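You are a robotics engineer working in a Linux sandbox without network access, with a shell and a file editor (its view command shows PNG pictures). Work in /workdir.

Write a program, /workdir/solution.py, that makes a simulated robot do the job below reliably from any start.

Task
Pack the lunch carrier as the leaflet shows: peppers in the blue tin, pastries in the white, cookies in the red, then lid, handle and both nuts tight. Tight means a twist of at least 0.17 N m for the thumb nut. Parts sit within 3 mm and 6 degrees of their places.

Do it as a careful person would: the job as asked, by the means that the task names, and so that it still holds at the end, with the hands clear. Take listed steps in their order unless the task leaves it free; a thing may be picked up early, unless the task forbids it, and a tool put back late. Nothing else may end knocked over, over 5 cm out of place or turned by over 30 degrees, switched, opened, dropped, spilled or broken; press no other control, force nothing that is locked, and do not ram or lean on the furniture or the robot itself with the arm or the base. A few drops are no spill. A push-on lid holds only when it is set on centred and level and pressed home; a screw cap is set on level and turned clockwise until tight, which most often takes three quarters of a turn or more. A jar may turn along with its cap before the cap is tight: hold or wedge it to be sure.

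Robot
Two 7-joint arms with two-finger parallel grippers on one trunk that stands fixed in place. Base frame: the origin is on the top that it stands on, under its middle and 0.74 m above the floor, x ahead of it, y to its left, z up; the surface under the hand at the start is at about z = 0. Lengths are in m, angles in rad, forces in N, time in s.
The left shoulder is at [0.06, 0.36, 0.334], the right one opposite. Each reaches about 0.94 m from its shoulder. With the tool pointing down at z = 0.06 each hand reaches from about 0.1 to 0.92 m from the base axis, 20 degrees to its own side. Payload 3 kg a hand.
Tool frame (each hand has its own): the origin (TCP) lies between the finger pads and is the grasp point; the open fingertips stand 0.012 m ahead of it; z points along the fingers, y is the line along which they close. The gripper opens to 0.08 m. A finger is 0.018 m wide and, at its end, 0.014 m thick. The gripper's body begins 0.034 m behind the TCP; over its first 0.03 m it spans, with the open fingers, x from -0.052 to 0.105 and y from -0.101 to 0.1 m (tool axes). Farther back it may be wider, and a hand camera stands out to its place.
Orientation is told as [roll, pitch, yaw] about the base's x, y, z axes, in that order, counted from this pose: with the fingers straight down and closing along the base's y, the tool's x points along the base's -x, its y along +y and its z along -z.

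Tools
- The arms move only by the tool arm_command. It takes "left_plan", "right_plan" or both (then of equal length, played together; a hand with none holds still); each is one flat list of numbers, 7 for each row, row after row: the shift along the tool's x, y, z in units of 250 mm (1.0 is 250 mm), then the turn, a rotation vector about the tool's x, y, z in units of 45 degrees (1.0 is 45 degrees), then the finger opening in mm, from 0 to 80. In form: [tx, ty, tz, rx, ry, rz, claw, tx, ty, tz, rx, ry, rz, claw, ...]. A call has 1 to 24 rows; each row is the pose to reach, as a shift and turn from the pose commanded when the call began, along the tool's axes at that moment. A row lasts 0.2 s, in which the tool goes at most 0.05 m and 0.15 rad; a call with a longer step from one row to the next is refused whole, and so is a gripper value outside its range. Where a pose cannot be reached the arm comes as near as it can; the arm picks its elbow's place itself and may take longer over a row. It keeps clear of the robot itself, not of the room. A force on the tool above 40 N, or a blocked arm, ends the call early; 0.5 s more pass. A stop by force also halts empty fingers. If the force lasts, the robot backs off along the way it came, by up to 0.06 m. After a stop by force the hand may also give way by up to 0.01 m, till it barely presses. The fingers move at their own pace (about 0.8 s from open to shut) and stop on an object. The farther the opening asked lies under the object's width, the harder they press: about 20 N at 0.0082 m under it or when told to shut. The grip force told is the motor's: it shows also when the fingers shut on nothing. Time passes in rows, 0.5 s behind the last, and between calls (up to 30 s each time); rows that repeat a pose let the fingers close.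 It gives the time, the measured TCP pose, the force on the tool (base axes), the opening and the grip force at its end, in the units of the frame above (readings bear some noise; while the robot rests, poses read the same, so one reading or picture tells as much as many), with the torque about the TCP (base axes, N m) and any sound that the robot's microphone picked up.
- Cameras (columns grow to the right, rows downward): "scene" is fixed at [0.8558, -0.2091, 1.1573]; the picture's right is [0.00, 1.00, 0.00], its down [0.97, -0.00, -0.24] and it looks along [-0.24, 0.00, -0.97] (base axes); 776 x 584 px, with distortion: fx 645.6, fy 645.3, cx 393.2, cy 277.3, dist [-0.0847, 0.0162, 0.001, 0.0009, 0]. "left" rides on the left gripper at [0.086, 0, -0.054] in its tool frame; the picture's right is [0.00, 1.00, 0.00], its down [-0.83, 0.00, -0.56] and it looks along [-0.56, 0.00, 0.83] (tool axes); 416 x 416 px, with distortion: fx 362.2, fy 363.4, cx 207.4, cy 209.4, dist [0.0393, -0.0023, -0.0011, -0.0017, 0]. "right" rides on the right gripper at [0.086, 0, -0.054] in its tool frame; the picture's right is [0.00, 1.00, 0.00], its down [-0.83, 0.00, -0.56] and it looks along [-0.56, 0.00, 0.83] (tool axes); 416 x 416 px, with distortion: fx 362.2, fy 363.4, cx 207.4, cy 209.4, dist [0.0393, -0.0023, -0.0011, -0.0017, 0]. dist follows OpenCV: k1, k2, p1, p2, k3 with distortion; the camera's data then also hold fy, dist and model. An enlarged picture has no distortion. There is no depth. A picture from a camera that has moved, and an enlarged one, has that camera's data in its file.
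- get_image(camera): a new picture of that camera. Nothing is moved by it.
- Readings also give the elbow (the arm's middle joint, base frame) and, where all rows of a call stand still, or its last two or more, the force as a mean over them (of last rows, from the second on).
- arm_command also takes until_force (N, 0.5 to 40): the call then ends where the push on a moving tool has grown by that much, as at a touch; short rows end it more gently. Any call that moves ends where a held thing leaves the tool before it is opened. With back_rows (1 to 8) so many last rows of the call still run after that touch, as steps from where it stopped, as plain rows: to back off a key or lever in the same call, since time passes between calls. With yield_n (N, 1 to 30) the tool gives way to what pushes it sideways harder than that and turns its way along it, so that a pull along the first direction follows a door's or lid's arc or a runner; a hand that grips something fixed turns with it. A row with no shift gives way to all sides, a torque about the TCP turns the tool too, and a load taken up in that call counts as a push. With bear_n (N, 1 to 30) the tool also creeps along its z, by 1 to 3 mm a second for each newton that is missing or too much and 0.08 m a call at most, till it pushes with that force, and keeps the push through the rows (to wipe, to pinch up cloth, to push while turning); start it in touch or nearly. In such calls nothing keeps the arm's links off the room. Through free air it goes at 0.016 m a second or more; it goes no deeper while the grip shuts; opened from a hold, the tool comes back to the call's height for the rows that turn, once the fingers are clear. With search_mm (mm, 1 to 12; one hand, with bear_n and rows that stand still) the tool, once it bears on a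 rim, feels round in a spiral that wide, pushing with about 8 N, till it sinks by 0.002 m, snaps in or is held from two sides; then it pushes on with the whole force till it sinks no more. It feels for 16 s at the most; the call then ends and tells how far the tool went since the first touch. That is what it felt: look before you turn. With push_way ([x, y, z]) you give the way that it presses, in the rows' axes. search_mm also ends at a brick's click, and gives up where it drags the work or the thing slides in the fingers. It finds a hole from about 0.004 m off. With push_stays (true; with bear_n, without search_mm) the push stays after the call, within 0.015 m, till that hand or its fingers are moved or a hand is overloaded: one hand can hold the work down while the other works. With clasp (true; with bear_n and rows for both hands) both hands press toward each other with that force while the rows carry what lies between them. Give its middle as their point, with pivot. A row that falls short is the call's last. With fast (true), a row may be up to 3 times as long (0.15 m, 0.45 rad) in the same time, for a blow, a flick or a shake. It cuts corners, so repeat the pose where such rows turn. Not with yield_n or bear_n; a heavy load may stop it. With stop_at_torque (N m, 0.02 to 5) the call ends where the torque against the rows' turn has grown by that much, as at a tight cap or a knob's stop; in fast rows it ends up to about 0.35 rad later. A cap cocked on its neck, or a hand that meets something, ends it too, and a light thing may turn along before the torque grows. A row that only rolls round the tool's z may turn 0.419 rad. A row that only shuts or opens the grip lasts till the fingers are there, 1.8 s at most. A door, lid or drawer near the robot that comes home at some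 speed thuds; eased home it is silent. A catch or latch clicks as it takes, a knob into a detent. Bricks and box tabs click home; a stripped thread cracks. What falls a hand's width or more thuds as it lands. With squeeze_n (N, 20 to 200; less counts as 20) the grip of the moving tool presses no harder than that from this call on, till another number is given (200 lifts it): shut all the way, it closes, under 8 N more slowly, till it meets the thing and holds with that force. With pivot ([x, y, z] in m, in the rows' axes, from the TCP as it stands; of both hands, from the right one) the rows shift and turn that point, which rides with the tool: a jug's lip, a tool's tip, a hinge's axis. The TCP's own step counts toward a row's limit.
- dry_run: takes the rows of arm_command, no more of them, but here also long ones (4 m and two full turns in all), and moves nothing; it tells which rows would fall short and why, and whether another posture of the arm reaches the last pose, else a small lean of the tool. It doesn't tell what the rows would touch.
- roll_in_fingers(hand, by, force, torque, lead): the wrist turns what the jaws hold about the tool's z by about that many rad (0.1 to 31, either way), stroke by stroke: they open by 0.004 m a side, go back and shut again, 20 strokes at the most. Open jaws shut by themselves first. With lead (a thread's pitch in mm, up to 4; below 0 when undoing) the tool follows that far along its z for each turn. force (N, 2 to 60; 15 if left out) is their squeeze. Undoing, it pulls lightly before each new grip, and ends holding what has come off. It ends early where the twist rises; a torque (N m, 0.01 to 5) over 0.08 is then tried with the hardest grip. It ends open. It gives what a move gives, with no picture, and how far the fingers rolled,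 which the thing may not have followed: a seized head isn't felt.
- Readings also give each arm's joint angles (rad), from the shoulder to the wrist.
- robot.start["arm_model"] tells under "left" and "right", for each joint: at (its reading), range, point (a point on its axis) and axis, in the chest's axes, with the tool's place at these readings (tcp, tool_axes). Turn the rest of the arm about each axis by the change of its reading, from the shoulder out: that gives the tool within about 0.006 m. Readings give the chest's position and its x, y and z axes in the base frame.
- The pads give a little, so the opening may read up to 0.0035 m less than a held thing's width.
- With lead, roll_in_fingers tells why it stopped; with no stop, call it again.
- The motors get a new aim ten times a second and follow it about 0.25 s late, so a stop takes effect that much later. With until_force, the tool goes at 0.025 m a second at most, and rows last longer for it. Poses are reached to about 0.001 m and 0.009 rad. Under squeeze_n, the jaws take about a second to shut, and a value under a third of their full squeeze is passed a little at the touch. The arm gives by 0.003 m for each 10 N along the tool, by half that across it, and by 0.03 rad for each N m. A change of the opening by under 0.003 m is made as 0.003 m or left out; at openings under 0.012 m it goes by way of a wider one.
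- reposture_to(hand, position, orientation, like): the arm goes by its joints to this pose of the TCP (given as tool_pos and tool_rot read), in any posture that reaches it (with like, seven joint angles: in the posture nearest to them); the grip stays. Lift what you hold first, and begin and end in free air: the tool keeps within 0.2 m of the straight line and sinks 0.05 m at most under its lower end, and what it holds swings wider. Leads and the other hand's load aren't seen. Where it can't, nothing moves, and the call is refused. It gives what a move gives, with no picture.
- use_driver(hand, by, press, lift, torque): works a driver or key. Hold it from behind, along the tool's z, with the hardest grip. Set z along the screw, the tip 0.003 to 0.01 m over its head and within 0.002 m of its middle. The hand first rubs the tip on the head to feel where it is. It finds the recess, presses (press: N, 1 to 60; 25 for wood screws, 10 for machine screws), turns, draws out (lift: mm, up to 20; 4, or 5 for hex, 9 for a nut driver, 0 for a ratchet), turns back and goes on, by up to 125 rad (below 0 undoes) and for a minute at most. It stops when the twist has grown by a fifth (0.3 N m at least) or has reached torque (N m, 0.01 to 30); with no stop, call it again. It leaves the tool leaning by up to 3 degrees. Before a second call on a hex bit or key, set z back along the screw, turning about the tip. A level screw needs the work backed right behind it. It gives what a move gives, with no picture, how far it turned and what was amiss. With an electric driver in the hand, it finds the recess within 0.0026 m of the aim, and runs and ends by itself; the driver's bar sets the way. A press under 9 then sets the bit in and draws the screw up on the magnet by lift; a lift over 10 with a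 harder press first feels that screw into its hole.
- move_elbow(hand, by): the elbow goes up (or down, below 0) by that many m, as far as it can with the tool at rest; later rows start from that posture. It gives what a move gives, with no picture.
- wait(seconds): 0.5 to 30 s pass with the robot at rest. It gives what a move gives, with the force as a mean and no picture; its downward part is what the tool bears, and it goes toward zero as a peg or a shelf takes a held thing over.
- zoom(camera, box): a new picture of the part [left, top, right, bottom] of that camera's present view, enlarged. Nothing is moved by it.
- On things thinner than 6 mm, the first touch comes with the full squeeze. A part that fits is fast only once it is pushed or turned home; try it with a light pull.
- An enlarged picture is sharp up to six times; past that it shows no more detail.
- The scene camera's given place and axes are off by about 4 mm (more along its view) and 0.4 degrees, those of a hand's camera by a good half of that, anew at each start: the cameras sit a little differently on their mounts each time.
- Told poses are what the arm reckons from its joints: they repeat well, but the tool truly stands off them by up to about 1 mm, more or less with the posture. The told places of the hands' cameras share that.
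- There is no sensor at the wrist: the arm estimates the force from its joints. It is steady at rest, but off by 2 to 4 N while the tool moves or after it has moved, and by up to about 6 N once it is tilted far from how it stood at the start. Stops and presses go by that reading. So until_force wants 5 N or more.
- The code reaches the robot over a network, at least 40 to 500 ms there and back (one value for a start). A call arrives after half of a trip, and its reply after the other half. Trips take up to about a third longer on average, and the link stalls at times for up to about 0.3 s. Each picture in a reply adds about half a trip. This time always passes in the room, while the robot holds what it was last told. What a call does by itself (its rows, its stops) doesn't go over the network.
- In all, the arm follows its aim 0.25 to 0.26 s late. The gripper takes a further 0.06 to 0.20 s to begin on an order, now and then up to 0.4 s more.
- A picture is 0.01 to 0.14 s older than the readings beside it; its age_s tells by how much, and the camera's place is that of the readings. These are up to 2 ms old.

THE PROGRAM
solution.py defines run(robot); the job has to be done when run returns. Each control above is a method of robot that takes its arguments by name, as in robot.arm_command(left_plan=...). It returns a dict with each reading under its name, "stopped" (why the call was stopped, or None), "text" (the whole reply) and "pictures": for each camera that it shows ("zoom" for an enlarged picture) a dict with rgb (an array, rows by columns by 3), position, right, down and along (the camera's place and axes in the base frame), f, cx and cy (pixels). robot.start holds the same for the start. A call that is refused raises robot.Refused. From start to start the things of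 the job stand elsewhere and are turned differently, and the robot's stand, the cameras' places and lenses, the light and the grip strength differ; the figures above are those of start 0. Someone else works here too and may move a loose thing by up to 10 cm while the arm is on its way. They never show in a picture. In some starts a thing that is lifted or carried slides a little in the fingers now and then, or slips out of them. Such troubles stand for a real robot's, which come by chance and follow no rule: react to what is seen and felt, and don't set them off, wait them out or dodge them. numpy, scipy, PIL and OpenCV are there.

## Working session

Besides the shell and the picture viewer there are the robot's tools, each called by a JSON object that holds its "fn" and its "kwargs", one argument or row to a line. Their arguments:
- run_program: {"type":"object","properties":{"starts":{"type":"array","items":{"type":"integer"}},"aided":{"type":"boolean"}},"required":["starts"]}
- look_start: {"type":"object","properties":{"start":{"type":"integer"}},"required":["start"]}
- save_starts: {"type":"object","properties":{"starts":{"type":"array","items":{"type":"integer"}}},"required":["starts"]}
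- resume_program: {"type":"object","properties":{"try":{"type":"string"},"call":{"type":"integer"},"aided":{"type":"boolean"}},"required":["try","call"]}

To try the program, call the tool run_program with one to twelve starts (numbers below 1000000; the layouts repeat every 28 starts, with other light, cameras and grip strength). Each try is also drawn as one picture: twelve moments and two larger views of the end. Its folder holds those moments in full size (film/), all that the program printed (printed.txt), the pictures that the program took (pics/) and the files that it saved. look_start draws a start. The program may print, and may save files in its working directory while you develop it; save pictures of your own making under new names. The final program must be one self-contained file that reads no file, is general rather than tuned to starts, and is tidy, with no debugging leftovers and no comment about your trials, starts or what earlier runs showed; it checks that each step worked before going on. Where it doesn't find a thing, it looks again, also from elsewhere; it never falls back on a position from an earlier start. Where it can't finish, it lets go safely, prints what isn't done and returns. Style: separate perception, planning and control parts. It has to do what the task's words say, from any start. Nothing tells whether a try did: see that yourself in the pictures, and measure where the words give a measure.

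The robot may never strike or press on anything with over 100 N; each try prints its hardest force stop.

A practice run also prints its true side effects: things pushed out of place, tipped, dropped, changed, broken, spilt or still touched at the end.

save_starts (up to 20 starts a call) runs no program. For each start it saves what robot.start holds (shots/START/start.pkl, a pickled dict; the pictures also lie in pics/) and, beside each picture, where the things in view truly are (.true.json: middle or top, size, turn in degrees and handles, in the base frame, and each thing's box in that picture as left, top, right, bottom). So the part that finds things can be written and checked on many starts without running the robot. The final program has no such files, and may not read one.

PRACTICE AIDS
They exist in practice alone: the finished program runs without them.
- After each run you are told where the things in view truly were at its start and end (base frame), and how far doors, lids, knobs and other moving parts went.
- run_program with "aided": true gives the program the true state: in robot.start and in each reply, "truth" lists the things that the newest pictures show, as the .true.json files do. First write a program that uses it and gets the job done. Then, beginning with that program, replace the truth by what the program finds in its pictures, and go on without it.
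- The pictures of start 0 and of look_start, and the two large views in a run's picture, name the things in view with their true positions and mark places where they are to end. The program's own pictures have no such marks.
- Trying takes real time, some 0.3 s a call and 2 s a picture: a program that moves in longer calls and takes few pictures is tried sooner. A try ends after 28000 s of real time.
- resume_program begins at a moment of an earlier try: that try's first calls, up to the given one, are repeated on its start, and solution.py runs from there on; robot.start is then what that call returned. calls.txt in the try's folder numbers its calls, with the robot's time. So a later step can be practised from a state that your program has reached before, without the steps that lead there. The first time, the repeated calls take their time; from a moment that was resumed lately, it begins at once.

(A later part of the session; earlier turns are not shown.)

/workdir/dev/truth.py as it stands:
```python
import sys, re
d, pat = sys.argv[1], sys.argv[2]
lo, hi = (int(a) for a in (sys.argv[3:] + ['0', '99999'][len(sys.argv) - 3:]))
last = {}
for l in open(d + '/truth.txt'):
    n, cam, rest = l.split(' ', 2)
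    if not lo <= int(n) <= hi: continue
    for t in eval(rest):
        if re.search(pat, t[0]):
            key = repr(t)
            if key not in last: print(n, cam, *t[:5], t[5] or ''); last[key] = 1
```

{"fn": "run_program", "kwargs": {
  "starts": [119,123,140,142,144,148,149,150,152,155,157,158],
  "aided": true
}}

```text
start 119: the program ran to its end; ended at 957 s after 633 calls; force stops 0; side effects: none; picture: runs/044_start119/film.png
truly, at the start (base frame, m): carrier frame middle [0.51, -0.155, 0.082], turned 169.0 degrees; blue food tin middle [0.607, -0.37, 0.036], turned 91.0 degrees; white food tin middle [0.609, -0.556, 0.03], turned 91.0 degrees; red food tin middle [0.416, -0.339, 0.026], turned -72.0 degrees; stuffed pepper middle [0.647, -0.06, 0.029], turned -11.0 degrees; stuffed pepper middle [0.63, 0.058, 0.029], turned 90.0 degrees; stuffed pepper middle [0.406, 0.284, 0.022], turned 177.0 degrees; stuffed pepper middle [0.598, 0.193, 0.029], turned 100.0 degrees; coiled pastry middle [0.555, -0.015, 0.019], turned 90.0 degrees; coiled pastry middle [0.555, 0.075, 0.019], turned 90.0 degrees; syrup cookie middle [0.475, -0.039, 0.019], turned -36.0 degrees; syrup cookie middle [0.478, 0.058, 0.019], turned 90.0 degrees; syrup cookie middle [0.481, 0.286, 0.011], turned 57.0 degrees; syrup cookie middle [0.624, 0.128, 0.019], turned -37.0 degrees; carrier lid middle [0.433, -0.57, 0.021], turned 163.0 degrees; carrier handle middle [0.383, 0.149, 0.03], turned -99.0 degrees
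truly, at the end (base frame, m): carrier frame middle [0.509, -0.154, 0.082], turned 166.0 degrees; blue food tin middle [0.51, -0.154, 0.032], turned 165.0 degrees; white food tin middle [0.509, -0.155, 0.076], turned 166.0 degrees; red food tin middle [0.51, -0.154, 0.11], turned 166.0 degrees; carrier lid middle [0.51, -0.154, 0.135], turned 149.0 degrees; carrier handle middle [0.509, -0.155, 0.17], turned 166.0 degrees; thumb nut middle [0.577, -0.172, 0.158], turned -105.0 degrees; thumb nut middle [0.441, -0.137, 0.158], turned 103.0 degrees; teal t-shirt middle [0.184, -0.661, 0.031], its own corners (two of the hem, then the upper outer ends) [[0.15, -0.633, 0.002], [0.208, -0.644, 0.001], [0.27, -0.629, 0.001], [0.136, -0.698, 0.001]], the middle of its top edge [0.241, -0.676, 0.022], 20% lying open; tin board middle [0.533, -0.464, 0.004], turned 91.0 degrees
The carrier is packed.
[633 956] end

start 123: the program ran to its end; ended at 1089 s after 660 calls; force stops 0; side effects: none; picture: runs/044_start123/film.png
truly, at the start (base frame, m): carrier frame middle [0.476, -0.166, 0.082], turned 89.0 degrees; blue food tin middle [0.632, -0.401, 0.036], turned 22.0 degrees; white food tin middle [0.592, -0.575, 0.03], turned 88.0 degrees; red food tin middle [0.323, -0.305, 0.019], turned -97.0 degrees; stuffed pepper middle [0.63, -0.02, 0.029], turned 90.0 degrees; stuffed pepper middle [0.63, 0.058, 0.029], turned 90.0 degrees; stuffed pepper middle [0.625, 0.307, 0.019], turned 6.0 degrees; stuffed pepper middle [0.418, 0.283, 0.023], turned -28.0 degrees; coiled pastry middle [0.548, -0.023, 0.019], turned 175.0 degrees; coiled pastry middle [0.555, 0.075, 0.019], turned 90.0 degrees; syrup cookie middle [0.478, -0.02, 0.019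], turned 90.0 degrees; syrup cookie middle [0.478, 0.058, 0.019], turned 90.0 degrees; syrup cookie middle [0.56, 0.279, 0.015], turned -124.0 degrees; syrup cookie middle [0.411, 0.201, 0.019], turned 3.0 degrees; carrier lid middle [0.427, -0.609, 0.021], turned 39.0 degrees; carrier handle middle [0.408, 0.06, 0.03], turned 90.0 degrees
truly, at the end (base frame, m): carrier frame middle [0.475, -0.167, 0.082], turned 89.0 degrees; blue food tin middle [0.476, -0.167, 0.032], turned 89.0 degrees; white food tin middle [0.475, -0.167, 0.076], turned 89.0 degrees; red food tin middle [0.476, -0.167, 0.11], turned -91.0 degrees; carrier lid middle [0.476, -0.166, 0.135], turned 53.0 degrees; carrier handle middle [0.475, -0.167, 0.17], turned 89.0 degrees; thumb nut middle [0.476, -0.097, 0.158], turned -10.0 degrees; thumb nut middle [0.474, -0.237, 0.158], turned -134.0 degrees; tin board middle [0.521, -0.479, 0.004], turned 88.0 degrees; teal t-shirt middle [0.184, -0.661, 0.031], its own corners (two of the hem, then the upper outer ends) [[0.15, -0.633, 0.002], [0.208, -0.644, 0.001], [0.27, -0.629, 0.001], [0.136, -0.698, 0.001]], the middle of its top edge [0.241, -0.676, 0.022], 20% lying open
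The carrier is packed.
[660 1089] end

start 140: the program ran to its end; ended at 924 s after 442 calls; force stops 0; side effects: none; picture: runs/044_start140/film.png
truly, at the start (base frame, m): carrier frame middle [0.47, -0.183, 0.082], turned 16.0 degrees; blue food tin middle [0.604, -0.414, 0.036], turned 4.0 degrees; white food tin middle [0.617, -0.621, 0.03], turned 69.0 degrees; red food tin middle [0.377, -0.409, 0.026], turned 169.0 degrees; stuffed pepper middle [0.638, -0.098, 0.019], turned 173.0 degrees; stuffed pepper middle [0.564, -0.059, 0.029], turned 96.0 degrees; stuffed pepper middle [0.562, 0.189, 0.029], turned -83.0 degrees; stuffed pepper middle [0.544, 0.296, 0.019], turned 3.0 degrees; coiled pastry middle [0.565, 0.056, 0.019], turned 19.0 degrees; coiled pastry middle [0.397, 0.249, 0.019], turned -128.0 degrees; syrup cookie middle [0.48, -0.044, 0.019], turned 160.0 degrees; syrup cookie middle [0.479, 0.059, 0.019], turned 91.0 degrees; syrup cookie middle [0.494, 0.151, 0.019], turned 100.0 degrees; syrup cookie middle [0.477, 0.257, 0.019], turned -14.0 degrees; carrier lid middle [0.398, -0.55, 0.021], turned -179.0 degrees; carrier handle middle [0.409, 0.06, 0.03], turned 91.0 degrees
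truly, at the end (base frame, m): carrier frame middle [0.47, -0.183, 0.082], turned 16.0 degrees; blue food tin middle [0.47, -0.183, 0.032], turned -164.0 degrees; white food tin middle [0.47, -0.183, 0.076], turned -164.0 degrees; red food tin middle [0.471, -0.184, 0.11], turned -164.0 degrees; syrup cookie middle [0.486, -0.157, 0.109], turned 161.0 degrees; syrup cookie middle [0.414, -0.124, 0.011], turned -7.0 degrees; syrup cookie middle [0.494, 0.151, 0.019], turned 100.0 degrees; syrup cookie middle [0.477, 0.257, 0.019], turned -14.0 degrees; carrier lid middle [0.398, -0.55, 0.021], turned -179.0 degrees; carrier handle middle [0.409, 0.06, 0.03], turned 91.0 degrees; thumb nut middle [0.609, 0.273, 0.012], turned -129.0 degrees; thumb nut middle [0.581, 0.136, 0.014], turned -151.0 degrees; tin board middle [0.52, -0.475, 0.004], turned 90.0 degrees; teal t-shirt middle [0.184, -0.661, 0.031], its own corners (two of the hem, then the upper outer ends) [[0.15, -0.633, 0.002], [0.208, -0.644, 0.001], [0.27, -0.629, 0.001], [0.136, -0.698, 0.001]], the middle of its top edge [0.241, -0.676, 0.022], 20% lying open
While packing a blue tin: the blue tin is not in the fingers.
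While packing a pepper: the pepper is not in the fingers.
While packing a red tin: the red tin is not in the fingers.
While packing a cookie: the cookie is not in the fingers.
While packing a cookie: there is no room for the hand at the cookie.
While packing a cookie: there is no room for the hand at the cookie.
While packing a cookie: there is no room for the hand at the cookie.
While packing a cookie: there is no room for the hand at the cookie.
While packing a cookie: there is no room for the hand at the cookie.
While packing a cookie: there is no room for the hand at the cookie.
Not done: packing a cookie, packing a cookie, packing a cookie, packing a lid, packing a handle, packing a nut, packing a nut, running the second nut down, tightening the first nut, tightening the second nut.
[442 924] end

start 142: the program ran to its end; ended at 1222 s after 705 calls; force stops 0; side effects: none; picture: runs/044_start142/film.png
truly, at the start (base frame, m): carrier frame middle [0.506, -0.17, 0.082], turned -153.0 degrees; blue food tin middle [0.576, -0.423, 0.036], turned -24.0 degrees; white food tin middle [0.658, -0.619, 0.03], turned 88.0 degrees; red food tin middle [0.341, -0.441, 0.023], turned 43.0 degrees; stuffed pepper middle [0.656, -0.1, 0.019], turned -179.0 degrees; stuffed pepper middle [0.657, 0.025, 0.029], turned -33.0 degrees; stuffed pepper middle [0.631, 0.21, 0.029], turned 49.0 degrees; stuffed pepper middle [0.653, 0.308, 0.019], turned -11.0 degrees; coiled pastry middle [0.542, -0.02, 0.019], turned 173.0 degrees; coiled pastry middle [0.555, 0.075, 0.019], turned 90.0 degrees; syrup cookie middle [0.478, -0.02, 0.019], turned 90.0 degrees; syrup cookie middle [0.478, 0.058, 0.019], turned 90.0 degrees; syrup cookie middle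 [0.412, 0.18, 0.019], turned 144.0 degrees; syrup cookie middle [0.401, 0.259, 0.019], turned -30.0 degrees; carrier lid middle [0.39, -0.616, 0.021], turned 82.0 degrees; carrier handle middle [0.408, 0.06, 0.03], turned 90.0 degrees
truly, at the end (base frame, m): carrier frame middle [0.506, -0.17, 0.082], turned -154.0 degrees; blue food tin middle [0.505, -0.171, 0.032], turned 26.0 degrees; white food tin middle [0.506, -0.171, 0.076], turned 26.0 degrees; red food tin middle [0.505, -0.17, 0.11], turned 26.0 degrees; carrier lid middle [0.505, -0.17, 0.135], turned 77.0 degrees; carrier handle middle [0.506, -0.17, 0.17], turned 25.0 degrees; thumb nut middle [0.569, -0.14, 0.158], turned 63.0 degrees; thumb nut middle [0.442, -0.2, 0.158], turned -45.0 degrees; tin board middle [0.52, -0.475, 0.004], turned 90.0 degrees; teal t-shirt middle [0.184, -0.661, 0.031], its own corners (two of the hem, then the upper outer ends) [[0.15, -0.633, 0.002], [0.208, -0.644, 0.001], [0.27, -0.629, 0.001], [0.136, -0.698, 0.001]], the middle of its top edge [0.241, -0.676, 0.022], 20% lying open
The carrier is packed.
[705 1222] end

start 144: the program ran to its end; ended at 1183 s after 672 calls; force stops 0; side effects: none; picture: runs/044_start144/film.png
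truly, at the start (base frame, m): carrier frame middle [0.539, -0.178, 0.082], turned -128.0 degrees; blue food tin middle [0.636, -0.357, 0.036], turned -2.0 degrees; white food tin middle [0.647, -0.605, 0.03], turned -61.0 degrees; red food tin middle [0.448, -0.393, 0.026], turned 92.0 degrees; stuffed pepper middle [0.704, -0.048, 0.019], turned 91.0 degrees; stuffed pepper middle [0.667, 0.244, 0.029], turned 172.0 degrees; stuffed pepper middle [0.645, 0.07, 0.029], turned -179.0 degrees; stuffed pepper middle [0.534, 0.328, 0.021], turned -169.0 degrees; coiled pastry middle [0.555, -0.015, 0.019], turned 90.0 degrees; coiled pastry middle [0.555, 0.075, 0.019], turned 90.0 degrees; syrup cookie middle [0.463, -0.028, 0.019], turned -44.0 degrees; syrup cookie middle [0.488, 0.05, 0.019], turned 141.0 degrees; syrup cookie middle [0.628, 0.153, 0.019], turned 126.0 degrees; syrup cookie middle [0.41, 0.259, 0.019], turned -28.0 degrees; carrier lid middle [0.413, -0.58, 0.021], turned -73.0 degrees; carrier handle middle [0.408, 0.06, 0.03], turned 90.0 degrees
truly, at the end (base frame, m): carrier frame middle [0.539, -0.177, 0.082], turned -129.0 degrees; blue food tin middle [0.539, -0.177, 0.032], turned 51.0 degrees; white food tin middle [0.539, -0.177, 0.076], turned -129.0 degrees; red food tin middle [0.539, -0.178, 0.11], turned 51.0 degrees; carrier lid middle [0.54, -0.177, 0.135], turned -22.0 degrees; carrier handle middle [0.539, -0.176, 0.17], turned 51.0 degrees; thumb nut middle [0.494, -0.231, 0.158], turned -70.0 degrees; thumb nut middle [0.583, -0.123, 0.158], turned 179.0 degrees; tin board middle [0.526, -0.484, 0.004], turned 92.0 degrees; teal t-shirt middle [0.184, -0.661, 0.031], its own corners (two of the hem, then the upper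 outer ends) [[0.15, -0.633, 0.002], [0.208, -0.644, 0.001], [0.27, -0.629, 0.001], [0.136, -0.698, 0.001]], the middle of its top edge [0.241, -0.676, 0.022], 20% lying open
While packing a blue tin: the blue tin is not in the fingers.
While packing a pepper: the pepper is not in the fingers.
The carrier is packed.
[672 1183] end

start 148: the program ran to its end; ended at 1084 s after 719 calls; force stops 0; side effects: none; picture: runs/044_start148/film.png
truly, at the start (base frame, m): carrier frame middle [0.451, -0.14, 0.082], turned -178.0 degrees; blue food tin middle [0.638, -0.343, 0.036], turned -81.0 degrees; white food tin middle [0.633, -0.627, 0.03], turned -130.0 degrees; red food tin middle [0.384, -0.382, 0.026], turned -84.0 degrees; stuffed pepper middle [0.664, -0.1, 0.019], turned 22.0 degrees; stuffed pepper middle [0.7, 0.06, 0.019], turned -85.0 degrees; stuffed pepper middle [0.65, 0.125, 0.029], turned -75.0 degrees; stuffed pepper middle [0.643, 0.258, 0.029], turned 100.0 degrees; coiled pastry middle [0.577, -0.003, 0.019], turned -112.0 degrees; coiled pastry middle [0.41, 0.25, 0.019], turned -57.0 degrees; syrup cookie middle [0.478, -0.02, 0.019], turned 90.0 degrees; syrup cookie middle [0.458, 0.059, 0.019], turned 145.0 degrees; syrup cookie middle [0.571, 0.137, 0.019], turned -74.0 degrees; syrup cookie middle [0.54, 0.076, 0.019], turned -13.0 degrees; carrier lid middle [0.424, -0.629, 0.021], turned -96.0 degrees; carrier handle middle [0.408, 0.06, 0.03], turned 90.0 degrees
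truly, at the end (base frame, m): carrier frame middle [0.451, -0.141, 0.082], turned -178.0 degrees; blue food tin middle [0.451, -0.141, 0.032], turned 3.0 degrees; white food tin middle [0.452, -0.141, 0.076], turned 2.0 degrees; red food tin middle [0.452, -0.141, 0.11], turned -178.0 degrees; carrier lid middle [0.452, -0.14, 0.135], turned -109.0 degrees; carrier handle middle [0.452, -0.142, 0.17], turned 2.0 degrees; thumb nut middle [0.521, -0.138, 0.158], turned 108.0 degrees; thumb nut middle [0.381, -0.144, 0.158], turned -135.0 degrees; tin board middle [0.526, -0.477, 0.004], turned 89.0 degrees; teal t-shirt middle [0.184, -0.661, 0.031], its own corners (two of the hem, then the upper outer ends) [[0.15, -0.633, 0.002], [0.208, -0.644, 0.001], [0.27, -0.629, 0.001], [0.136, -0.698, 0.001]], the middle of its top edge [0.241, -0.676, 0.022], 20% lying open
The carrier is packed.
[719 1084] end

start 149: the program ran to its end; ended at 1027 s after 639 calls; force stops 0; side effects: none; picture: runs/044_start149/film.png
truly, at the start (base frame, m): carrier frame middle [0.406, -0.188, 0.082], turned 179.0 degrees; blue food tin middle [0.618, -0.38, 0.036], turned 142.0 degrees; white food tin middle [0.616, -0.599, 0.03], turned -70.0 degrees; red food tin middle [0.344, -0.321, 0.023], turned 0.0 degrees; stuffed pepper middle [0.63, -0.02, 0.029], turned 90.0 degrees; stuffed pepper middle [0.63, 0.058, 0.029], turned 90.0 degrees; stuffed pepper middle [0.63, 0.136, 0.029], turned 90.0 degrees; stuffed pepper middle [0.537, 0.252, 0.029], turned -171.0 degrees; coiled pastry middle [0.548, -0.053, 0.019], turned 168.0 degrees; coiled pastry middle [0.556, 0.149, 0.019], turned -49.0 degrees; syrup cookie middle [0.478, -0.02, 0.019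], turned 90.0 degrees; syrup cookie middle [0.478, 0.058, 0.019], turned 90.0 degrees; syrup cookie middle [0.478, 0.136, 0.019], turned 90.0 degrees; syrup cookie middle [0.641, 0.216, 0.019], turned -75.0 degrees; carrier lid middle [0.431, -0.499, 0.021], turned -156.0 degrees; carrier handle middle [0.399, 0.033, 0.03], turned 72.0 degrees
truly, at the end (base frame, m): carrier frame middle [0.405, -0.186, 0.082], turned 178.0 degrees; blue food tin middle [0.404, -0.186, 0.032], turned 179.0 degrees; white food tin middle [0.404, -0.186, 0.076], turned -2.0 degrees; red food tin middle [0.405, -0.186, 0.11], turned -2.0 degrees; carrier lid middle [0.405, -0.185, 0.135], turned -157.0 degrees; carrier handle middle [0.406, -0.186, 0.17], turned -2.0 degrees; thumb nut middle [0.335, -0.184, 0.158], turned -20.0 degrees; thumb nut middle [0.475, -0.188, 0.158], turned 8.0 degrees; tin board middle [0.52, -0.475, 0.004], turned 90.0 degrees; teal t-shirt middle [0.184, -0.661, 0.031], its own corners (two of the hem, then the upper outer ends) [[0.15, -0.633, 0.002], [0.208, -0.644, 0.001], [0.27, -0.629, 0.001], [0.136, -0.698, 0.001]], the middle of its top edge [0.241, -0.676, 0.022], 20% lying open
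While packing a cookie: the fingers met something on their way down to the cookie.
The carrier is packed.
[639 1027] end

start 150: the program ran to its end; ended at 1497 s after 755 calls; force stops 0; side effects: none; picture: runs/044_start150/film.png
truly, at the start (base frame, m): carrier frame middle [0.47, -0.08, 0.082], turned 90.0 degrees; blue food tin middle [0.636, -0.246, 0.036], turned 45.0 degrees; white food tin middle [0.611, -0.514, 0.03], turned -33.0 degrees; red food tin middle [0.403, -0.296, 0.026], turned -14.0 degrees; stuffed pepper middle [0.662, 0.053, 0.029], turned -100.0 degrees; stuffed pepper middle [0.651, 0.162, 0.029], turned -125.0 degrees; stuffed pepper middle [0.639, 0.327, 0.029], turned -42.0 degrees; stuffed pepper middle [0.535, 0.308, 0.029], turned 1.0 degrees; coiled pastry middle [0.555, 0.085, 0.019], turned 90.0 degrees; coiled pastry middle [0.554, 0.196, 0.019], turned 159.0 degrees; syrup cookie middle [0.478, 0.08, 0.019], turned 90.0 degrees; syrup cookie middle [0.478, 0.158, 0.019], turned 90.0 degrees; syrup cookie middle [0.46, 0.222, 0.019], turned -154.0 degrees; syrup cookie middle [0.503, 0.387, 0.011], turned -82.0 degrees; carrier lid middle [0.411, -0.463, 0.021], turned 113.0 degrees; carrier handle middle [0.385, 0.136, 0.03], turned 108.0 degrees
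truly, at the end (base frame, m): carrier frame middle [0.47, -0.079, 0.082], turned 90.0 degrees; blue food tin middle [0.47, -0.079, 0.032], turned 90.0 degrees; white food tin middle [0.47, -0.079, 0.076], turned -90.0 degrees; red food tin middle [0.47, -0.08, 0.11], turned 91.0 degrees; carrier lid middle [0.471, -0.08, 0.135], turned 173.0 degrees; carrier handle middle [0.471, -0.079, 0.17], turned 90.0 degrees; thumb nut middle [0.47, -0.149, 0.158], turned 125.0 degrees; thumb nut middle [0.469, -0.009, 0.158], turned -164.0 degrees; teal t-shirt middle [0.184, -0.561, 0.031], its own corners (two of the hem, then the upper outer ends) [[0.15, -0.533, 0.002], [0.208, -0.544, 0.001], [0.27, -0.529, 0.001], [0.136, -0.598, 0.001]], the middle of its top edge [0.241, -0.576, 0.022], 20% lying open
While packing a pepper: the pepper is not in the fingers.
While packing a pepper: the pepper is not in the fingers.
While packing a cookie: the cookie is not in the fingers.
The carrier is packed.
[755 1497] end

start 152: the program ran to its end; ended at 1173 s after 678 calls; force stops 0; side effects: none; picture: runs/044_start152/film.png
truly, at the start (base frame, m): carrier frame middle [0.453, -0.162, 0.082], turned -15.0 degrees; blue food tin middle [0.595, -0.382, 0.036], turned 90.0 degrees; white food tin middle [0.656, -0.621, 0.03], turned -66.0 degrees; red food tin middle [0.393, -0.391, 0.026], turned -125.0 degrees; stuffed pepper middle [0.669, -0.049, 0.029], turned 115.0 degrees; stuffed pepper middle [0.63, 0.058, 0.029], turned 90.0 degrees; stuffed pepper middle [0.63, 0.136, 0.029], turned 90.0 degrees; stuffed pepper middle [0.627, 0.284, 0.022], turned -102.0 degrees; coiled pastry middle [0.563, -0.025, 0.019], turned -99.0 degrees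; coiled pastry middle [0.498, 0.157, 0.019], turned 79.0 degrees; syrup cookie middle [0.559, 0.044, 0.019], turned 121.0 degrees; syrup cookie middle [0.492, 0.053, 0.019], turned -166.0 degrees; syrup cookie middle [0.547, 0.271, 0.017], turned 122.0 degrees; syrup cookie middle [0.406, 0.185, 0.019], turned 69.0 degrees; carrier lid middle [0.403, -0.608, 0.021], turned 66.0 degrees; carrier handle middle [0.408, 0.06, 0.03], turned 90.0 degrees
truly, at the end (base frame, m): carrier frame middle [0.451, -0.161, 0.082], turned -16.0 degrees; blue food tin middle [0.452, -0.161, 0.032], turned 164.0 degrees; white food tin middle [0.452, -0.162, 0.076], turned -16.0 degrees; red food tin middle [0.452, -0.161, 0.11], turned 164.0 degrees; carrier lid middle [0.453, -0.161, 0.135], turned 49.0 degrees; carrier handle middle [0.451, -0.161, 0.17], turned 165.0 degrees; thumb nut middle [0.519, -0.181, 0.158], turned -84.0 degrees; thumb nut middle [0.384, -0.142, 0.158], turned 140.0 degrees; tin board middle [0.52, -0.475, 0.004], turned 90.0 degrees; teal t-shirt middle [0.184, -0.661, 0.031], its own corners (two of the hem, then the upper outer ends) [[0.15, -0.633, 0.002], [0.208, -0.644, 0.001], [0.27, -0.629, 0.001], [0.136, -0.698, 0.001]], the middle of its top edge [0.241, -0.676, 0.022], 20% lying open
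While packing a pastry: the pastry is not in the fingers.
While packing a pastry: the pastry is not in the fingers.
The carrier is packed.
[678 1173] end

start 155: the program ran to its end; ended at 1437 s after 742 calls; force stops 0; side effects: none; picture: runs/044_start155/film.png
truly, at the start (base frame, m): carrier frame middle [0.461, -0.195, 0.082], turned 163.0 degrees; blue food tin middle [0.636, -0.329, 0.036], turned -83.0 degrees; white food tin middle [0.654, -0.569, 0.03], turned -72.0 degrees; red food tin middle [0.365, -0.413, 0.026], turned -97.0 degrees; stuffed pepper middle [0.665, 0.141, 0.029], turned 38.0 degrees; stuffed pepper middle [0.654, 0.071, 0.029], turned -47.0 degrees; stuffed pepper middle [0.556, 0.287, 0.021], turned 73.0 degrees; stuffed pepper middle [0.651, 0.236, 0.029], turned -13.0 degrees; coiled pastry middle [0.563, -0.014, 0.019], turned 91.0 degrees; coiled pastry middle [0.57, 0.099, 0.019], turned 171.0 degrees; syrup cookie middle [0.466, -0.052, 0.019], turned -26.0 degrees; syrup cookie middle [0.47, 0.07, 0.019], turned 5.0 degrees; syrup cookie middle [0.547, 0.189, 0.019], turned -100.0 degrees; syrup cookie middle [0.475, 0.184, 0.019], turned -4.0 degrees; carrier lid middle [0.432, -0.592, 0.021], turned 106.0 degrees; carrier handle middle [0.387, 0.043, 0.03], turned -90.0 degrees
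truly, at the end (base frame, m): carrier frame middle [0.46, -0.194, 0.082], turned 161.0 degrees; blue food tin middle [0.459, -0.194, 0.032], turned -19.0 degrees; white food tin middle [0.46, -0.194, 0.076], turned -19.0 degrees; red food tin middle [0.46, -0.194, 0.11], turned 161.0 degrees; carrier lid middle [0.46, -0.194, 0.135], turned -180.0 degrees; carrier handle middle [0.46, -0.195, 0.17], turned -19.0 degrees; thumb nut middle [0.394, -0.171, 0.158], turned 174.0 degrees; thumb nut middle [0.526, -0.216, 0.157], turned 13.0 degrees; tin board middle [0.52, -0.475, 0.004], turned 90.0 degrees; teal t-shirt middle [0.184, -0.661, 0.031], its own corners (two of the hem, then the upper outer ends) [[0.15, -0.633, 0.002], [0.208, -0.644, 0.001], [0.27, -0.629, 0.001], [0.136, -0.698, 0.001]], the middle of its top edge [0.241, -0.676, 0.022], 20% lying open
While packing a pepper: the pepper is not in the fingers.
While packing a lid: the lid is not in the fingers.
While packing a lid: the lid is not in the fingers.
The carrier is packed.
[742 1436] end

start 157: the program ran to its end; ended at 1029 s after 659 calls; force stops 0; side effects: none; picture: runs/044_start157/film.png
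truly, at the start (base frame, m): carrier frame middle [0.459, -0.163, 0.082], turned 91.0 degrees; blue food tin middle [0.646, -0.345, 0.036], turned 78.0 degrees; white food tin middle [0.634, -0.553, 0.03], turned -168.0 degrees; red food tin middle [0.348, -0.366, 0.024], turned -34.0 degrees; stuffed pepper middle [0.65, -0.054, 0.029], turned 36.0 degrees; stuffed pepper middle [0.639, 0.067, 0.029], turned 97.0 degrees; stuffed pepper middle [0.646, 0.176, 0.029], turned 131.0 degrees; coiled pastry middle [0.57, -0.03, 0.019], turned -91.0 degrees; coiled pastry middle [0.555, 0.075, 0.019], turned 90.0 degrees; syrup cookie middle [0.494, -0.04, 0.019], turned -114.0 degrees; syrup cookie middle [0.455, 0.069, 0.019], turned -172.0 degrees; syrup cookie middle [0.57, 0.275, 0.016], turned 175.0 degrees; syrup cookie middle [0.474, 0.262, 0.019], turned 139.0 degrees; carrier lid middle [0.391, -0.563, 0.021], turned -59.0 degrees; carrier handle middle [0.408, 0.06, 0.03], turned 90.0 degrees; thumb nut middle [0.624, 0.286, 0.006], turned 63.0 degrees
truly, at the end (base frame, m): carrier frame middle [0.458, -0.165, 0.082], turned 90.0 degrees; blue food tin middle [0.459, -0.165, 0.032], turned 90.0 degrees; white food tin middle [0.458, -0.165, 0.076], turned -90.0 degrees; red food tin middle [0.458, -0.164, 0.11], turned -90.0 degrees; carrier lid middle [0.459, -0.163, 0.135], turned 0.0 degrees; carrier handle middle [0.458, -0.165, 0.17], turned 89.0 degrees; thumb nut middle [0.459, -0.095, 0.157], turned 12.0 degrees; thumb nut middle [0.458, -0.235, 0.16], turned -112.0 degrees; tin board middle [0.52, -0.475, 0.004], turned 90.0 degrees; teal t-shirt middle [0.184, -0.661, 0.031], its own corners (two of the hem, then the upper outer ends)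 [[0.15, -0.633, 0.002], [0.208, -0.644, 0.001], [0.27, -0.629, 0.001], [0.136, -0.698, 0.001]], the middle of its top edge [0.241, -0.676, 0.022], 20% lying open
The carrier is packed.
[659 1029] end

start 158: the program ran to its end; ended at 1166 s after 467 calls; force stops 0; side effects: hw lunch pepper0 on the floor; picture: runs/044_start158/film.png
truly, at the start (base frame, m): carrier frame middle [0.433, -0.183, 0.082], turned 177.0 degrees; blue food tin middle [0.599, -0.328, 0.036], turned -174.0 degrees; white food tin middle [0.635, -0.518, 0.03], turned -130.0 degrees; red food tin middle [0.429, -0.383, 0.026], turned 94.0 degrees; stuffed pepper middle [0.703, -0.007, 0.019], turned -65.0 degrees; stuffed pepper middle [0.665, 0.219, 0.029], turned -41.0 degrees; stuffed pepper middle [0.614, 0.138, 0.029], turned 13.0 degrees; stuffed pepper middle [0.489, 0.139, 0.029], turned -136.0 degrees; coiled pastry middle [0.554, -0.044, 0.019], turned 54.0 degrees; coiled pastry middle [0.555, 0.075, 0.019], turned 90.0 degrees; syrup cookie middle [0.478, -0.02, 0.019], turned 90.0 degrees; syrup cookie middle [0.456, 0.038, 0.019], turned 89.0 degrees; syrup cookie middle [0.53, 0.28, 0.015], turned -132.0 degrees; syrup cookie middle [0.606, 0.289, 0.011], turned 58.0 degrees; carrier lid middle [0.395, -0.63, 0.021], turned 129.0 degrees; carrier handle middle [0.408, 0.06, 0.03], turned 90.0 degrees
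truly, at the end (base frame, m): carrier frame middle [0.433, -0.183, 0.082], turned 177.0 degrees; blue food tin middle [0.433, -0.182, 0.032], turned 177.0 degrees; white food tin middle [0.635, -0.518, 0.03], turned -130.0 degrees; red food tin middle [0.429, -0.383, 0.026], turned 94.0 degrees; stuffed pepper middle [0.763, 0.007, -0.719], turned -141.0 degrees; stuffed pepper middle [0.412, -0.159, 0.031], turned -89.0 degrees; stuffed pepper middle [0.457, -0.161, 0.031], turned 10.0 degrees; stuffed pepper middle [0.409, -0.205, 0.031], turned -95.0 degrees; coiled pastry middle [0.554, -0.044, 0.019], turned 54.0 degrees; coiled pastry middle [0.555, 0.075, 0.019], turned 90.0 degrees; syrup cookie middle [0.478, -0.02, 0.019], turned 90.0 degrees; syrup cookie middle [0.456, 0.038, 0.019], turned 89.0 degrees; syrup cookie middle [0.53, 0.281, 0.015], turned -132.0 degrees; syrup cookie middle [0.606, 0.289, 0.011], turned 58.0 degrees; carrier lid middle [0.395, -0.63, 0.021], turned 129.0 degrees; carrier handle middle [0.408, 0.06, 0.03], turned 90.0 degrees
While packing a pepper: the pepper is not in the fingers.
While packing a pepper: the pepper is not where it was seen.
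While packing a pepper: no pepper is to be seen.
While packing a pepper: the pepper is not where it was seen.
While packing a pepper: no pepper is to be seen.
While packing a pepper: no pepper is to be seen.
While packing a pepper: no pepper is to be seen.
Not done: packing a pepper, packing a white tin, packing a pastry, packing a pastry, packing a red tin, packing a cookie, packing a cookie, packing a cookie, packing a cookie, packing a lid, packing a handle, packing a nut, packing a nut, running the second nut down, tightening the first nut, tightening the second nut.
[467 1166] end
```

```bash
cd /workdir && n=$(grep -n "MISHAP" runs/044_start158/log.txt | head -1 | cut -d: -f1); sed -n "$((n-32)),$((n+8))p" runs/044_start158/log.txt | cut -c1-330
```

```text
[ 127  292.7]  fit029 pick | pepper p=[681.94  -7.02  16.17] yaw=-0.0 tilt=82.7 q=0.45 d=[ 0.63 -0.9  -0.27] r=[-0.01 -1.62  0.92] slips [[-0.0, 0.0, 0.4]] 
[ 128  296.2]     arm {'left_plan': 3, 'until_force': 7.0} l [707.   -7.5  23. ] h-0.6 F[0.9 0.  1.5] Tz0.12 w52.2/0.0  
[ 129  297.8]     arm {'left_plan': 1, 'squeeze_n': 20} l [706.9  -7.5  22.9] h-0.6 F[ 0.9 -0.1  1.5] Tz0.11 w37.4/8.2  
[ 130  299.1]     arm {'left_plan': 2} l [707.1  -7.8  47. ] h-0.6 F[ 1.5 -0.5 -0.9] Tz0.02 w37.4/8.7  
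[ 131  299.1]  fit030 holds | pepper p=[682.34  -6.58  40.27] yaw=-2.0 tilt=81.6 q=0.65 d=[0.12 0.1  0.41] r=[ 0.17 -1.16 -2.26] slips [[-0.0, -0.4, -0.1]] paint 0.65 cpu 0.1
[ 131  299.1] pick -> True cpu 0.4
[ 131  299.1] set_down left 
[ 132  301.7]     arm {'left_plan': 5} l [660.6 114.1  55.7] h30.7 F[ 1.1 -1.4  0.3] Tz0.1 w37.4/8.6  
[ 133  303.6]     arm {'left_plan': 2, 'until_force': 7.0} l [660.7 114.1  31.3] h30.6 F[-0.1 -0.6  1. ] Tz0.15 w37.4/8.5  
[ 134  304.9]     arm {'left_plan': 1} l [660.7 114.   31.3] h30.6 F[ 0.  -0.5  1.3] Tz0.14 w52.2/0.1  
[ 135  306.0]     arm {'left_plan': 1} l [660.5 113.8  71.6] h30.6 F[ 1.  -0.9  0.6] Tz0.09 w52.2/0.1  
[ 135  306.0] inspect pepper
[ 136  308.2]     arm {'left_plan': 4} l [606.5  70.  189.7] h39.7 F[ 1.   0.  -0.3] Tz-0.07 w52.2/0.1  
[ 138  312.1]     arm {'left_plan': 12} l [606.3 153.1 190.2] h-39.9 F[ 0.5 -1.5  0. ] Tz0.12 w52.2/0.1  
[ 139  312.1]  fit031 locate | pepper p=[637.59  99.81  24.03] yaw=30.2 tilt=83.6 q=0.73 d=[0. 0. 0.] r=[0. 0. 0.] slips [[0.1, -0.6, 0.6], [-0.1, 0.6, 0.2]] pepper at [656.15 111.48  27.22] lodges False cpu 1
[ 139  312.1] inspect -> pepper p=[637.59  99.81  24.03] yaw=30.2 tilt=83.6 q=0.73 cpu 1.3
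[ 139  312.1] choose pepper  
[ 139  312.1] choose -> none cpu 1.6
[ 139  312.1] rearrange pepper pepper
[ 139  312.1] choose pepper  
[ 141  312.1] choose -> left pick [658.24 111.92  26.72] h30 lean 48 release [637.54  10.72  32.09] h-90 lean 36 gripcost 0.0 cpu 7.0
[ 141  312.1] pick pepper 
[ 142  330.7]     arm {'left_plan': 12} l [658.9 111.5  71.5] h30.7 F[-1.5 -1.5  1.8] Tz-0.16 w52.2/0.0  
[ 143  330.7]  fit032 pick | pepper p=[636.86 100.78  24.62] yaw=30.6 tilt=85.5 q=0.80 d=[-0.76  1.15 -0.09] r=[-0.97  1.63  0.47] slips [[-0.0, -0.0, 0.9]] 
[ 144  334.2]     arm {'left_plan': 3, 'until_force': 7.0} l [657.  113.2  26.9] h30.9 F[-0.7 -0.3  2.3] Tz-0.1 w52.2/0.0  
[ 145  336.0]     arm {'left_plan': 1, 'squeeze_n': 20} l [657.1 113.1  26.9] h31.0 F[-0.7 -0.3  2.4] Tz-0.13 w37.1/8.3  
[ 146  337.3]     arm {'left_plan': 2} l [657.1 113.5  51.3] h31.0 F[-0.8 -1.5  0.1] Tz-0.19 w37.1/7.6  
[ 147  337.3]  fit033 holds | pepper p=[636.41 101.    47.33] yaw=31.7 tilt=85.9 q=0.73 d=[-0.5  -0.08 -1.84] r=[-0.06  0.45  0.86] slips [[0.5, -0.6, 0.4]] paint 0.65 cpu 0.1
[ 147  337.3] pick -> True cpu 0.5
[ 147  337.3] set_down left 
[ 148  341.1]     arm {'left_plan': 21} l [646.6  62.3  54.6] h-31.3 F[1.3 0.2 0.3] Tz0.0 w35.2/0.0 stopped in row 11 (left hand): the held thing left the tool; the commanded pose is now the measured one 
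[ 149  341.1]  fit034 holds | pepper p=[634.85  69.37  34.56] yaw=-31.0 tilt=42.0 q=0.07 d=[ 0.78 -0.52 -0.41] r=[0.03 0.06 0.  ] slips [[-0.1, 0.2, 0.1]] paint 0.00 cpu 0.1
[ 149  341.1] MISHAP in set_down the pepper is not in the fingers
[ 149  341.1] take_stock
[ 150  343.5]     arm {'left_plan': 4} l [646.7  62.8 206.2] h-31.3 F[0.4 0.2 0.1] Tz0.09 w35.2/0.0  
[ 151  343.5]  fit035 holds | pepper p=[629.44  72.88 186.24] yaw=-30.8 tilt=42.7 q=0.12 d=[-4.5   2.49 -0.51] r=[0.27 0.79 0.28] slips [[1.5, 0.1, 0.1]] paint 0.00 cpu 0.1
[ 152  345.5]     arm {'left_plan': 1} l [646.9  62.5 206. ] h-31.3 F[ 0.9 -0.7 -0.1] Tz0.06 w39.0/0.1  
[ 153  346.6]     arm {'left_plan': 1} l [646.9  62.5 217.3] h-31.3 F[ 1.  -0.4 -0.6] Tz0.02 w39.0/0.1  
[ 153  346.6] survey
[ 154  351.9]     arm {'left_plan': 21, 'right_plan': 21} l [398.7 150.1 462.2] h0.1 F[ 0.8 -0.5  0.4] Tz-0.07 w39.0/0.0 r [ 308.9 -420.6  485.6] h0.0 F[-1.6  0.5 -3.4] Tz-0.07 w20.8/0.1  
[ 155  353.5]     elbow right [-0.52 -0.82  0.2   2.34  0.06  1.81 -0.39]  
```

```bash
cd /workdir && n=$(grep -n "MISHAP in .*cookie is not in the fingers" runs/044_start140/log.txt | head -1 | cut -d: -f1); sed -n "$((n-16)),$((n+3))p" runs/044_start140/log.txt | cut -c1-260; grep -H "twist ->" runs/044*/log.txt | awk '{print $1, $NF}' | tr '\n' ' ' | sed 's/runs\/044_//g; s/\/log.txt:\[//g'; grep -H "twist ->" runs/044_start157/log.txt; grep -c leant runs/044*/log.txt | tr '\n' ' '
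```

```text
[ 366  714.3] ===== 11 packing a cookie
[ 366  714.3] fill cookie
[ 366  714.3] fetch cookie
[ 366  714.3] choose cookie  
[ 367  719.1]     arm {'right_plan': 6} r [ 672.7 -352.8  362.6] h139.6 F[-0.2 -1.3 -0.2] Tz-0.14 w21.1/0.0  
[ 369  719.1] choose -> left pick [482.6   62.17  24.5 ] h-135 lean 6 release [ 457.74 -206.34  114.7 ] h-120 lean 6 gripcost 2 cpu 0.7
[ 369  719.1] pick cookie 
[ 370  722.0]     arm {'left_plan': 9} l [482.3  61.7  69.3] h-134.9 F[-0.7  0.3  1.5] Tz0.02 w53.1/0.0  
[ 371  722.0]  fit078 pick | cookie p=[479.27  59.06   8.  ] yaw=45.0 tilt=0.0 q=0.84 d=[ 0.91  1.12 -0.  ] r=[ 0. -0.  0.] slips [[-0.0, 0.0, 0.5]] 
[ 372  724.8]     arm {'left_plan': 3, 'until_force': 7.0} l [483.4  63.3  24.6] h-135.0 F[-0.8  1.3  2.8] Tz0.0 w53.1/0.1  
[ 373  726.3]     arm {'left_plan': 1, 'squeeze_n': 20} l [483.4  63.4  24.6] h-135.0 F[-0.7  1.3  2.7] Tz0.0 w38.1/6.0  
[ 374  727.4]     arm {'left_plan': 2} l [482.9  63.8  49.6] h-135.0 F[-0.4  0.7  0.6] Tz0.0 w38.1/6.6  
[ 375  727.4]  fit079 holds | cookie p=[479.49  60.51  33.13] yaw=45.0 tilt=2.9 q=0.72 d=[0.52 0.48 0.12] r=[ 2.32 -1.73  0.04] slips [[-0.2, -0.0, -0.0]] paint 1.00 cpu 0.1
[ 375  727.4] pick -> True cpu 0.4
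[ 376  729.6]     arm {'left_plan': 8, 'right_plan': 8} l [ 464.3 -134.6  165.4] h-123.7 F[0.1 1.7 1. ] Tz0.01 w35.5/0.1 r [ 602.  -411.6  363.1] h120.1 F[-0.6 -2.2  1.2] Tz-0.14 w21.1/0.0 stopped in row 6 (left hand): the held thing left the tool; the command
[ 377  729.6]  fit080 holds | cookie p=[ 460.77 -139.21  151.52] yaw=56.4 tilt=0.6 q=0.20 d=[-0.61 -0.13  2.43] r=[-0.24  0.26  0.01] slips [[1.4, -0.8, -0.5]] paint 0.00 cpu 0.1
[ 377  729.6] MISHAP in fill the cookie is not in the fingers
[ 377  729.6] take_stock
[ 378  730.8]     arm {'left_plan': 1} l [ 464.  -134.4  196. ] h-123.6 F[-0.4  0.2  1. ] Tz-0.02 w35.5/0.1  
[ 379  730.8]  fit081 holds | cookie p=[ 460.62 -139.39  183.04] yaw=56.5 tilt=2.9 q=0.34 d=[-0.77 -0.81  3.33] r=[ 1.38 -1.32 -0.05] slips [[0.7, -0.2, -0.8]] paint 0.00 cpu 0.1
start119 0.0 start119 0.0 start123 0.0 start123 0.0 start142 0.1 start142 0.0 start142 0.0 start144 0.0 start144 0.1 start148 0.1 start148 0.1 start148 0.0 start149 0.0 start149 0.0 start150 0.0 start150 0.0 start152 0.0 start152 0.0 start155 0.1 start155 0.0 start155 0.0 start157 0.0 start157 0.0 start157 0.0 runs/044_start157/log.txt:[ 612  966.0] twist -> 0.10 cpu 0.0
runs/044_start157/log.txt:[ 626  983.9] twist -> 0.29 cpu 0.0
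runs/044_start157/log.txt:[ 652 1015.5] twist -> 0.30 cpu 0.0
runs/044_start119/log.txt:0 runs/044_start123/log.txt:0 runs/044_start140/log.txt:0 runs/044_start142/log.txt:0 runs/044_start144/log.txt:0 runs/044_start148/log.txt:0 runs/044_start149/log.txt:0 runs/044_start150/log.txt:2 runs/044_start152/log.txt:0 runs/044_start155/log.txt:0 runs/044_start157/log.txt:0 runs/044_start158/log.txt:0 
```

```bash
cd /workdir && sed -n '/survey -> /,+22p' runs/044_start158/log.txt | grep -n "pepper\|survey" | head -30 | cut -c1-120; grep -n "pepper" runs/044_start158/log.txt | sed -n 28,50p | cut -c1-220; python3 dev/truth.py runs/044_start158 pepper 100 175 | cut -c1-330
```

```text
1:[  25   56.7] survey -> 
18:pepper p=[664.14 216.76   8.  ] yaw=-1.2 tilt=0.0 q=0.71
19:pepper p=[613.07 136.31   8.  ] yaw=0.0 tilt=0.0 q=0.63
20:pepper p=[488.46 137.98   8.  ] yaw=0.0 tilt=0.0 q=0.60
21:pepper p=[679.91  -9.65  18.82] yaw=-0.9 tilt=89.1 q=0.40
24:[ 175  397.3] survey -> 
42:pepper p=[ 456.42 -160.03   10.3 ] yaw=-138.5 tilt=0.0 q=0.77
43:pepper p=[ 407.71 -204.44   10.3 ] yaw=41.5 tilt=0.0 q=0.68
44:pepper p=[ 411.58 -158.39   10.3 ] yaw=-48.4 tilt=0.0 q=0.74 cpu 46.8
47:[ 224  532.9] survey -> 
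65:pepper p=[ 456.48 -160.15   10.3 ] yaw=-138.4 tilt=0.0 q=0.77
66:pepper p=[ 407.79 -204.57   10.3 ] yaw=41.5 tilt=0.0 q=0.68
67:pepper p=[ 411.64 -158.52   10.3 ] yaw=-48.4 tilt=0.0 q=0.74 cpu 40.1
70:[ 277  666.6] survey -> 
88:pepper p=[ 456.38 -160.07   10.3 ] yaw=-138.5 tilt=0.0 q=0.77
89:pepper p=[ 407.67 -204.48   10.3 ] yaw=41.5 tilt=0.0 q=0.68
90:pepper p=[ 411.53 -158.42   10.3 ] yaw=-48.4 tilt=0.0 q=0.74 cpu 36.8
93:[ 325  791.0] survey -> 
111:pepper p=[ 456.55 -160.15   10.3 ] yaw=-138.5 tilt=0.0 q=0.77
112:pepper p=[ 407.83 -204.55   10.3 ] yaw=41.5 tilt=0.0 q=0.68
113:pepper p=[ 411.71 -158.5    10.3 ] yaw=-48.4 tilt=0.0 q=0.74 cpu 36.3
116:[ 378  928.4] survey -> 
134:pepper p=[ 456.6  -160.08   10.3 ] yaw=-138.5 tilt=0.0 q=0.77
135:pepper p=[ 407.88 -204.48   10.3 ] yaw=41.5 tilt=0.0 q=0.68
136:pepper p=[ 411.76 -158.43   10.3 ] yaw=-48.4 tilt=0.0 q=0.74 cpu 37.4
139:[ 432 1064.1] survey -> 
157:pepper p=[ 456.46 -160.04   10.3 ] yaw=-138.5 tilt=0.0 q=0.77
158:pepper p=[ 407.75 -204.45   10.3 ] yaw=41.5 tilt=0.0 q=0.68
159:pepper p=[ 411.62 -158.4    10.3 ] yaw=-48.4 tilt=0.0 q=0.74 cpu 35.7
117:[  78  175.5] pick pepper 
119:[  80  179.0]  fit016 pick | pepper p=[557.84 184.     8.  ] yaw=-0.0 tilt=0.0 q=0.76 d=[-0.5   0.88  0.  ] r=[-0. -0.  0.] slips [[-0.0, -0.0, 0.5]] 
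123:[  84  185.6]  fit017 holds | pepper p=[559.04 183.78  31.31] yaw=-0.1 tilt=0.5 q=0.74 d=[ 1.25  0.1  -1.39] r=[-0.32 -0.42 -0.05] slips [[-0.3, -0.4, 0.3]] paint 1.00 cpu 0.1
127:[  87  189.6]  fit018 gauge | pepper p=[ 407.5  -205.27  180.09] yaw=41.4 tilt=2.8 q=0.74 d=[-0.69 -0.21  0.63] r=[-1.96  2.33  0.02] | blue tin p=[ 433.37 -182.96    4.3 ] yaw=-3.5 tilt=0.0 q=0.75 d=[ 0.99 -0.11 -0.
131:[  90  197.3]  fit019 gauge | pepper p=[ 409.3  -204.18   62.72] yaw=41.6 tilt=0.3 q=0.76 d=[-0.15  0.07 -0.11] r=[-0.02  0.29  0.02] | blue tin p=[ 432.79 -182.49    4.3 ] yaw=-3.7 tilt=0.0 q=0.62 d=[-0.58  0.47  0.
138:[  97  216.5] confirm pepper 
139:[  97  216.5]  fit020 fit_placed | pepper p=[ 407.83 -205.79    9.02] yaw=41.3 tilt=1.0 q=0.70 d=[-0.85 -1.75 -1.29] r=[-0.96  0.   -0.  ] | blue tin p=[ 432.45 -183.07    4.3 ] yaw=-3.7 tilt=0.0 q=0.77 d=[-0.34 -0.5
140:[  97  216.5]  fit021 fit_placed | pepper p=[ 407.81 -205.5     9.99] yaw=41.3 tilt=0.0 q=0.68 d=[-0.87 -1.81 -0.31] r=[-0. -0. -0.] | blue tin p=[ 432.45 -183.07    4.3 ] yaw=-3.7 tilt=0.0 q=0.77 d=[-0.34 -0.58  0. 
142:[  97  216.5] done packing a pepper
143:[  97  216.5] ===== 4 packing a pepper
144:[  97  216.5] fill pepper
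145:[  97  216.5] fetch pepper
146:[  97  216.5] choose pepper  
148:[  99  216.5] pick pepper 
150:[ 101  224.6]  fit022 pick | pepper p=[664.42 217.55   8.  ] yaw=-1.2 tilt=0.0 q=0.72 d=[ 0.28  0.79 -0.  ] r=[-0.  0.  0.] slips [[0.0, -0.0, 1.0]] 
154:[ 105  231.0]  fit023 holds | pepper p=[663.73 218.16  32.47] yaw=-1.2 tilt=0.3 q=0.75 d=[-0.94 -0.14 -0.43] r=[0.2  0.16 0.03] slips [[0.2, 0.6, 0.1]] paint 1.00 cpu 0.1
158:[ 108  235.0]  fit024 gauge | pepper p=[ 410.19 -158.19  180.04] yaw=-48.8 tilt=0.6 q=0.74 d=[-0.18  0.33 -0.32] r=[-0.5  -0.19 -0.03] | blue tin p=[ 432.56 -183.12    4.3 ] yaw=-3.5 tilt=0.0 q=0.77 d=[ 0.11 -0.05 -0
162:[ 111  242.8]  fit025 gauge | pepper p=[ 410.47 -158.27   63.48] yaw=-48.8 tilt=0.5 q=0.72 d=[ 0.23 -0.04  0.17] r=[ 0.07  0.34 -0.03] | blue tin p=[ 432.32 -182.77    4.3 ] yaw=-3.6 tilt=0.0 q=0.70 d=[-0.25  0.35  0
168:[ 117  254.6] confirm pepper 
169:[ 117  254.6]  fit026 fit_placed | pepper p=[ 411.46 -159.72    9.68] yaw=-48.6 tilt=0.2 q=0.74 d=[ 0.4  -1.09 -0.62] r=[ 0.19  0.05 -0.  ] | blue tin p=[ 432.25 -183.4     4.3 ] yaw=-3.7 tilt=0.0 q=0.82 d=[-0.07 -0.
170:[ 117  254.6]  fit027 fit_placed | pepper p=[ 411.64 -159.81   10.13] yaw=-48.6 tilt=0.0 q=0.74 d=[ 0.56 -1.11 -0.17] r=[0. 0. 0.] | blue tin p=[ 432.25 -183.43    4.3 ] yaw=-3.7 tilt=0.0 q=0.82 d=[-0.07 -0.65  0.  ]
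172:[ 117  254.6] done packing a pepper
173:[ 117  254.6] ===== 5 packing a pepper
101 left stuffed pepper [0.703, -0.007, 0.019] -65.0 86 [-0.005, 0.044] 
101 left stuffed pepper [0.665, 0.219, 0.029] -41.0 0 [0.008, 0.049] 
101 left stuffed pepper [0.457, -0.161, 0.031] 10.0 0 [0.01, 0.051] 
101 left stuffed pepper [0.409, -0.205, 0.031] -95.0 0 [0.01, 0.051] 
105 left stuffed pepper [0.665, 0.219, 0.054] -41.0 0 [0.033, 0.074] 
107 right stuffed pepper [0.412, -0.159, 0.201] -88.0 1 [0.181, 0.222] 
110 right stuffed pepper [0.412, -0.159, 0.085] -88.0 0 [0.064, 0.106] 
115 left stuffed pepper [0.412, -0.159, 0.031] -89.0 0 [0.01, 0.051] 
131 left stuffed pepper [0.703, -0.007, 0.044] -64.0 86 [0.019, 0.068] 
137 left stuffed pepper [0.655, 0.111, 0.027] -33.0 86 [0.003, 0.051] 
147 left stuffed pepper [0.655, 0.112, 0.052] -34.0 86 [0.027, 0.076] 
149 left stuffed pepper [0.761, 0.009, -0.719] 85.0 167 [-0.744, -0.695] 
151 left stuffed pepper [0.762, 0.006, -0.719] -141.0 167 [-0.744, -0.695] 
```

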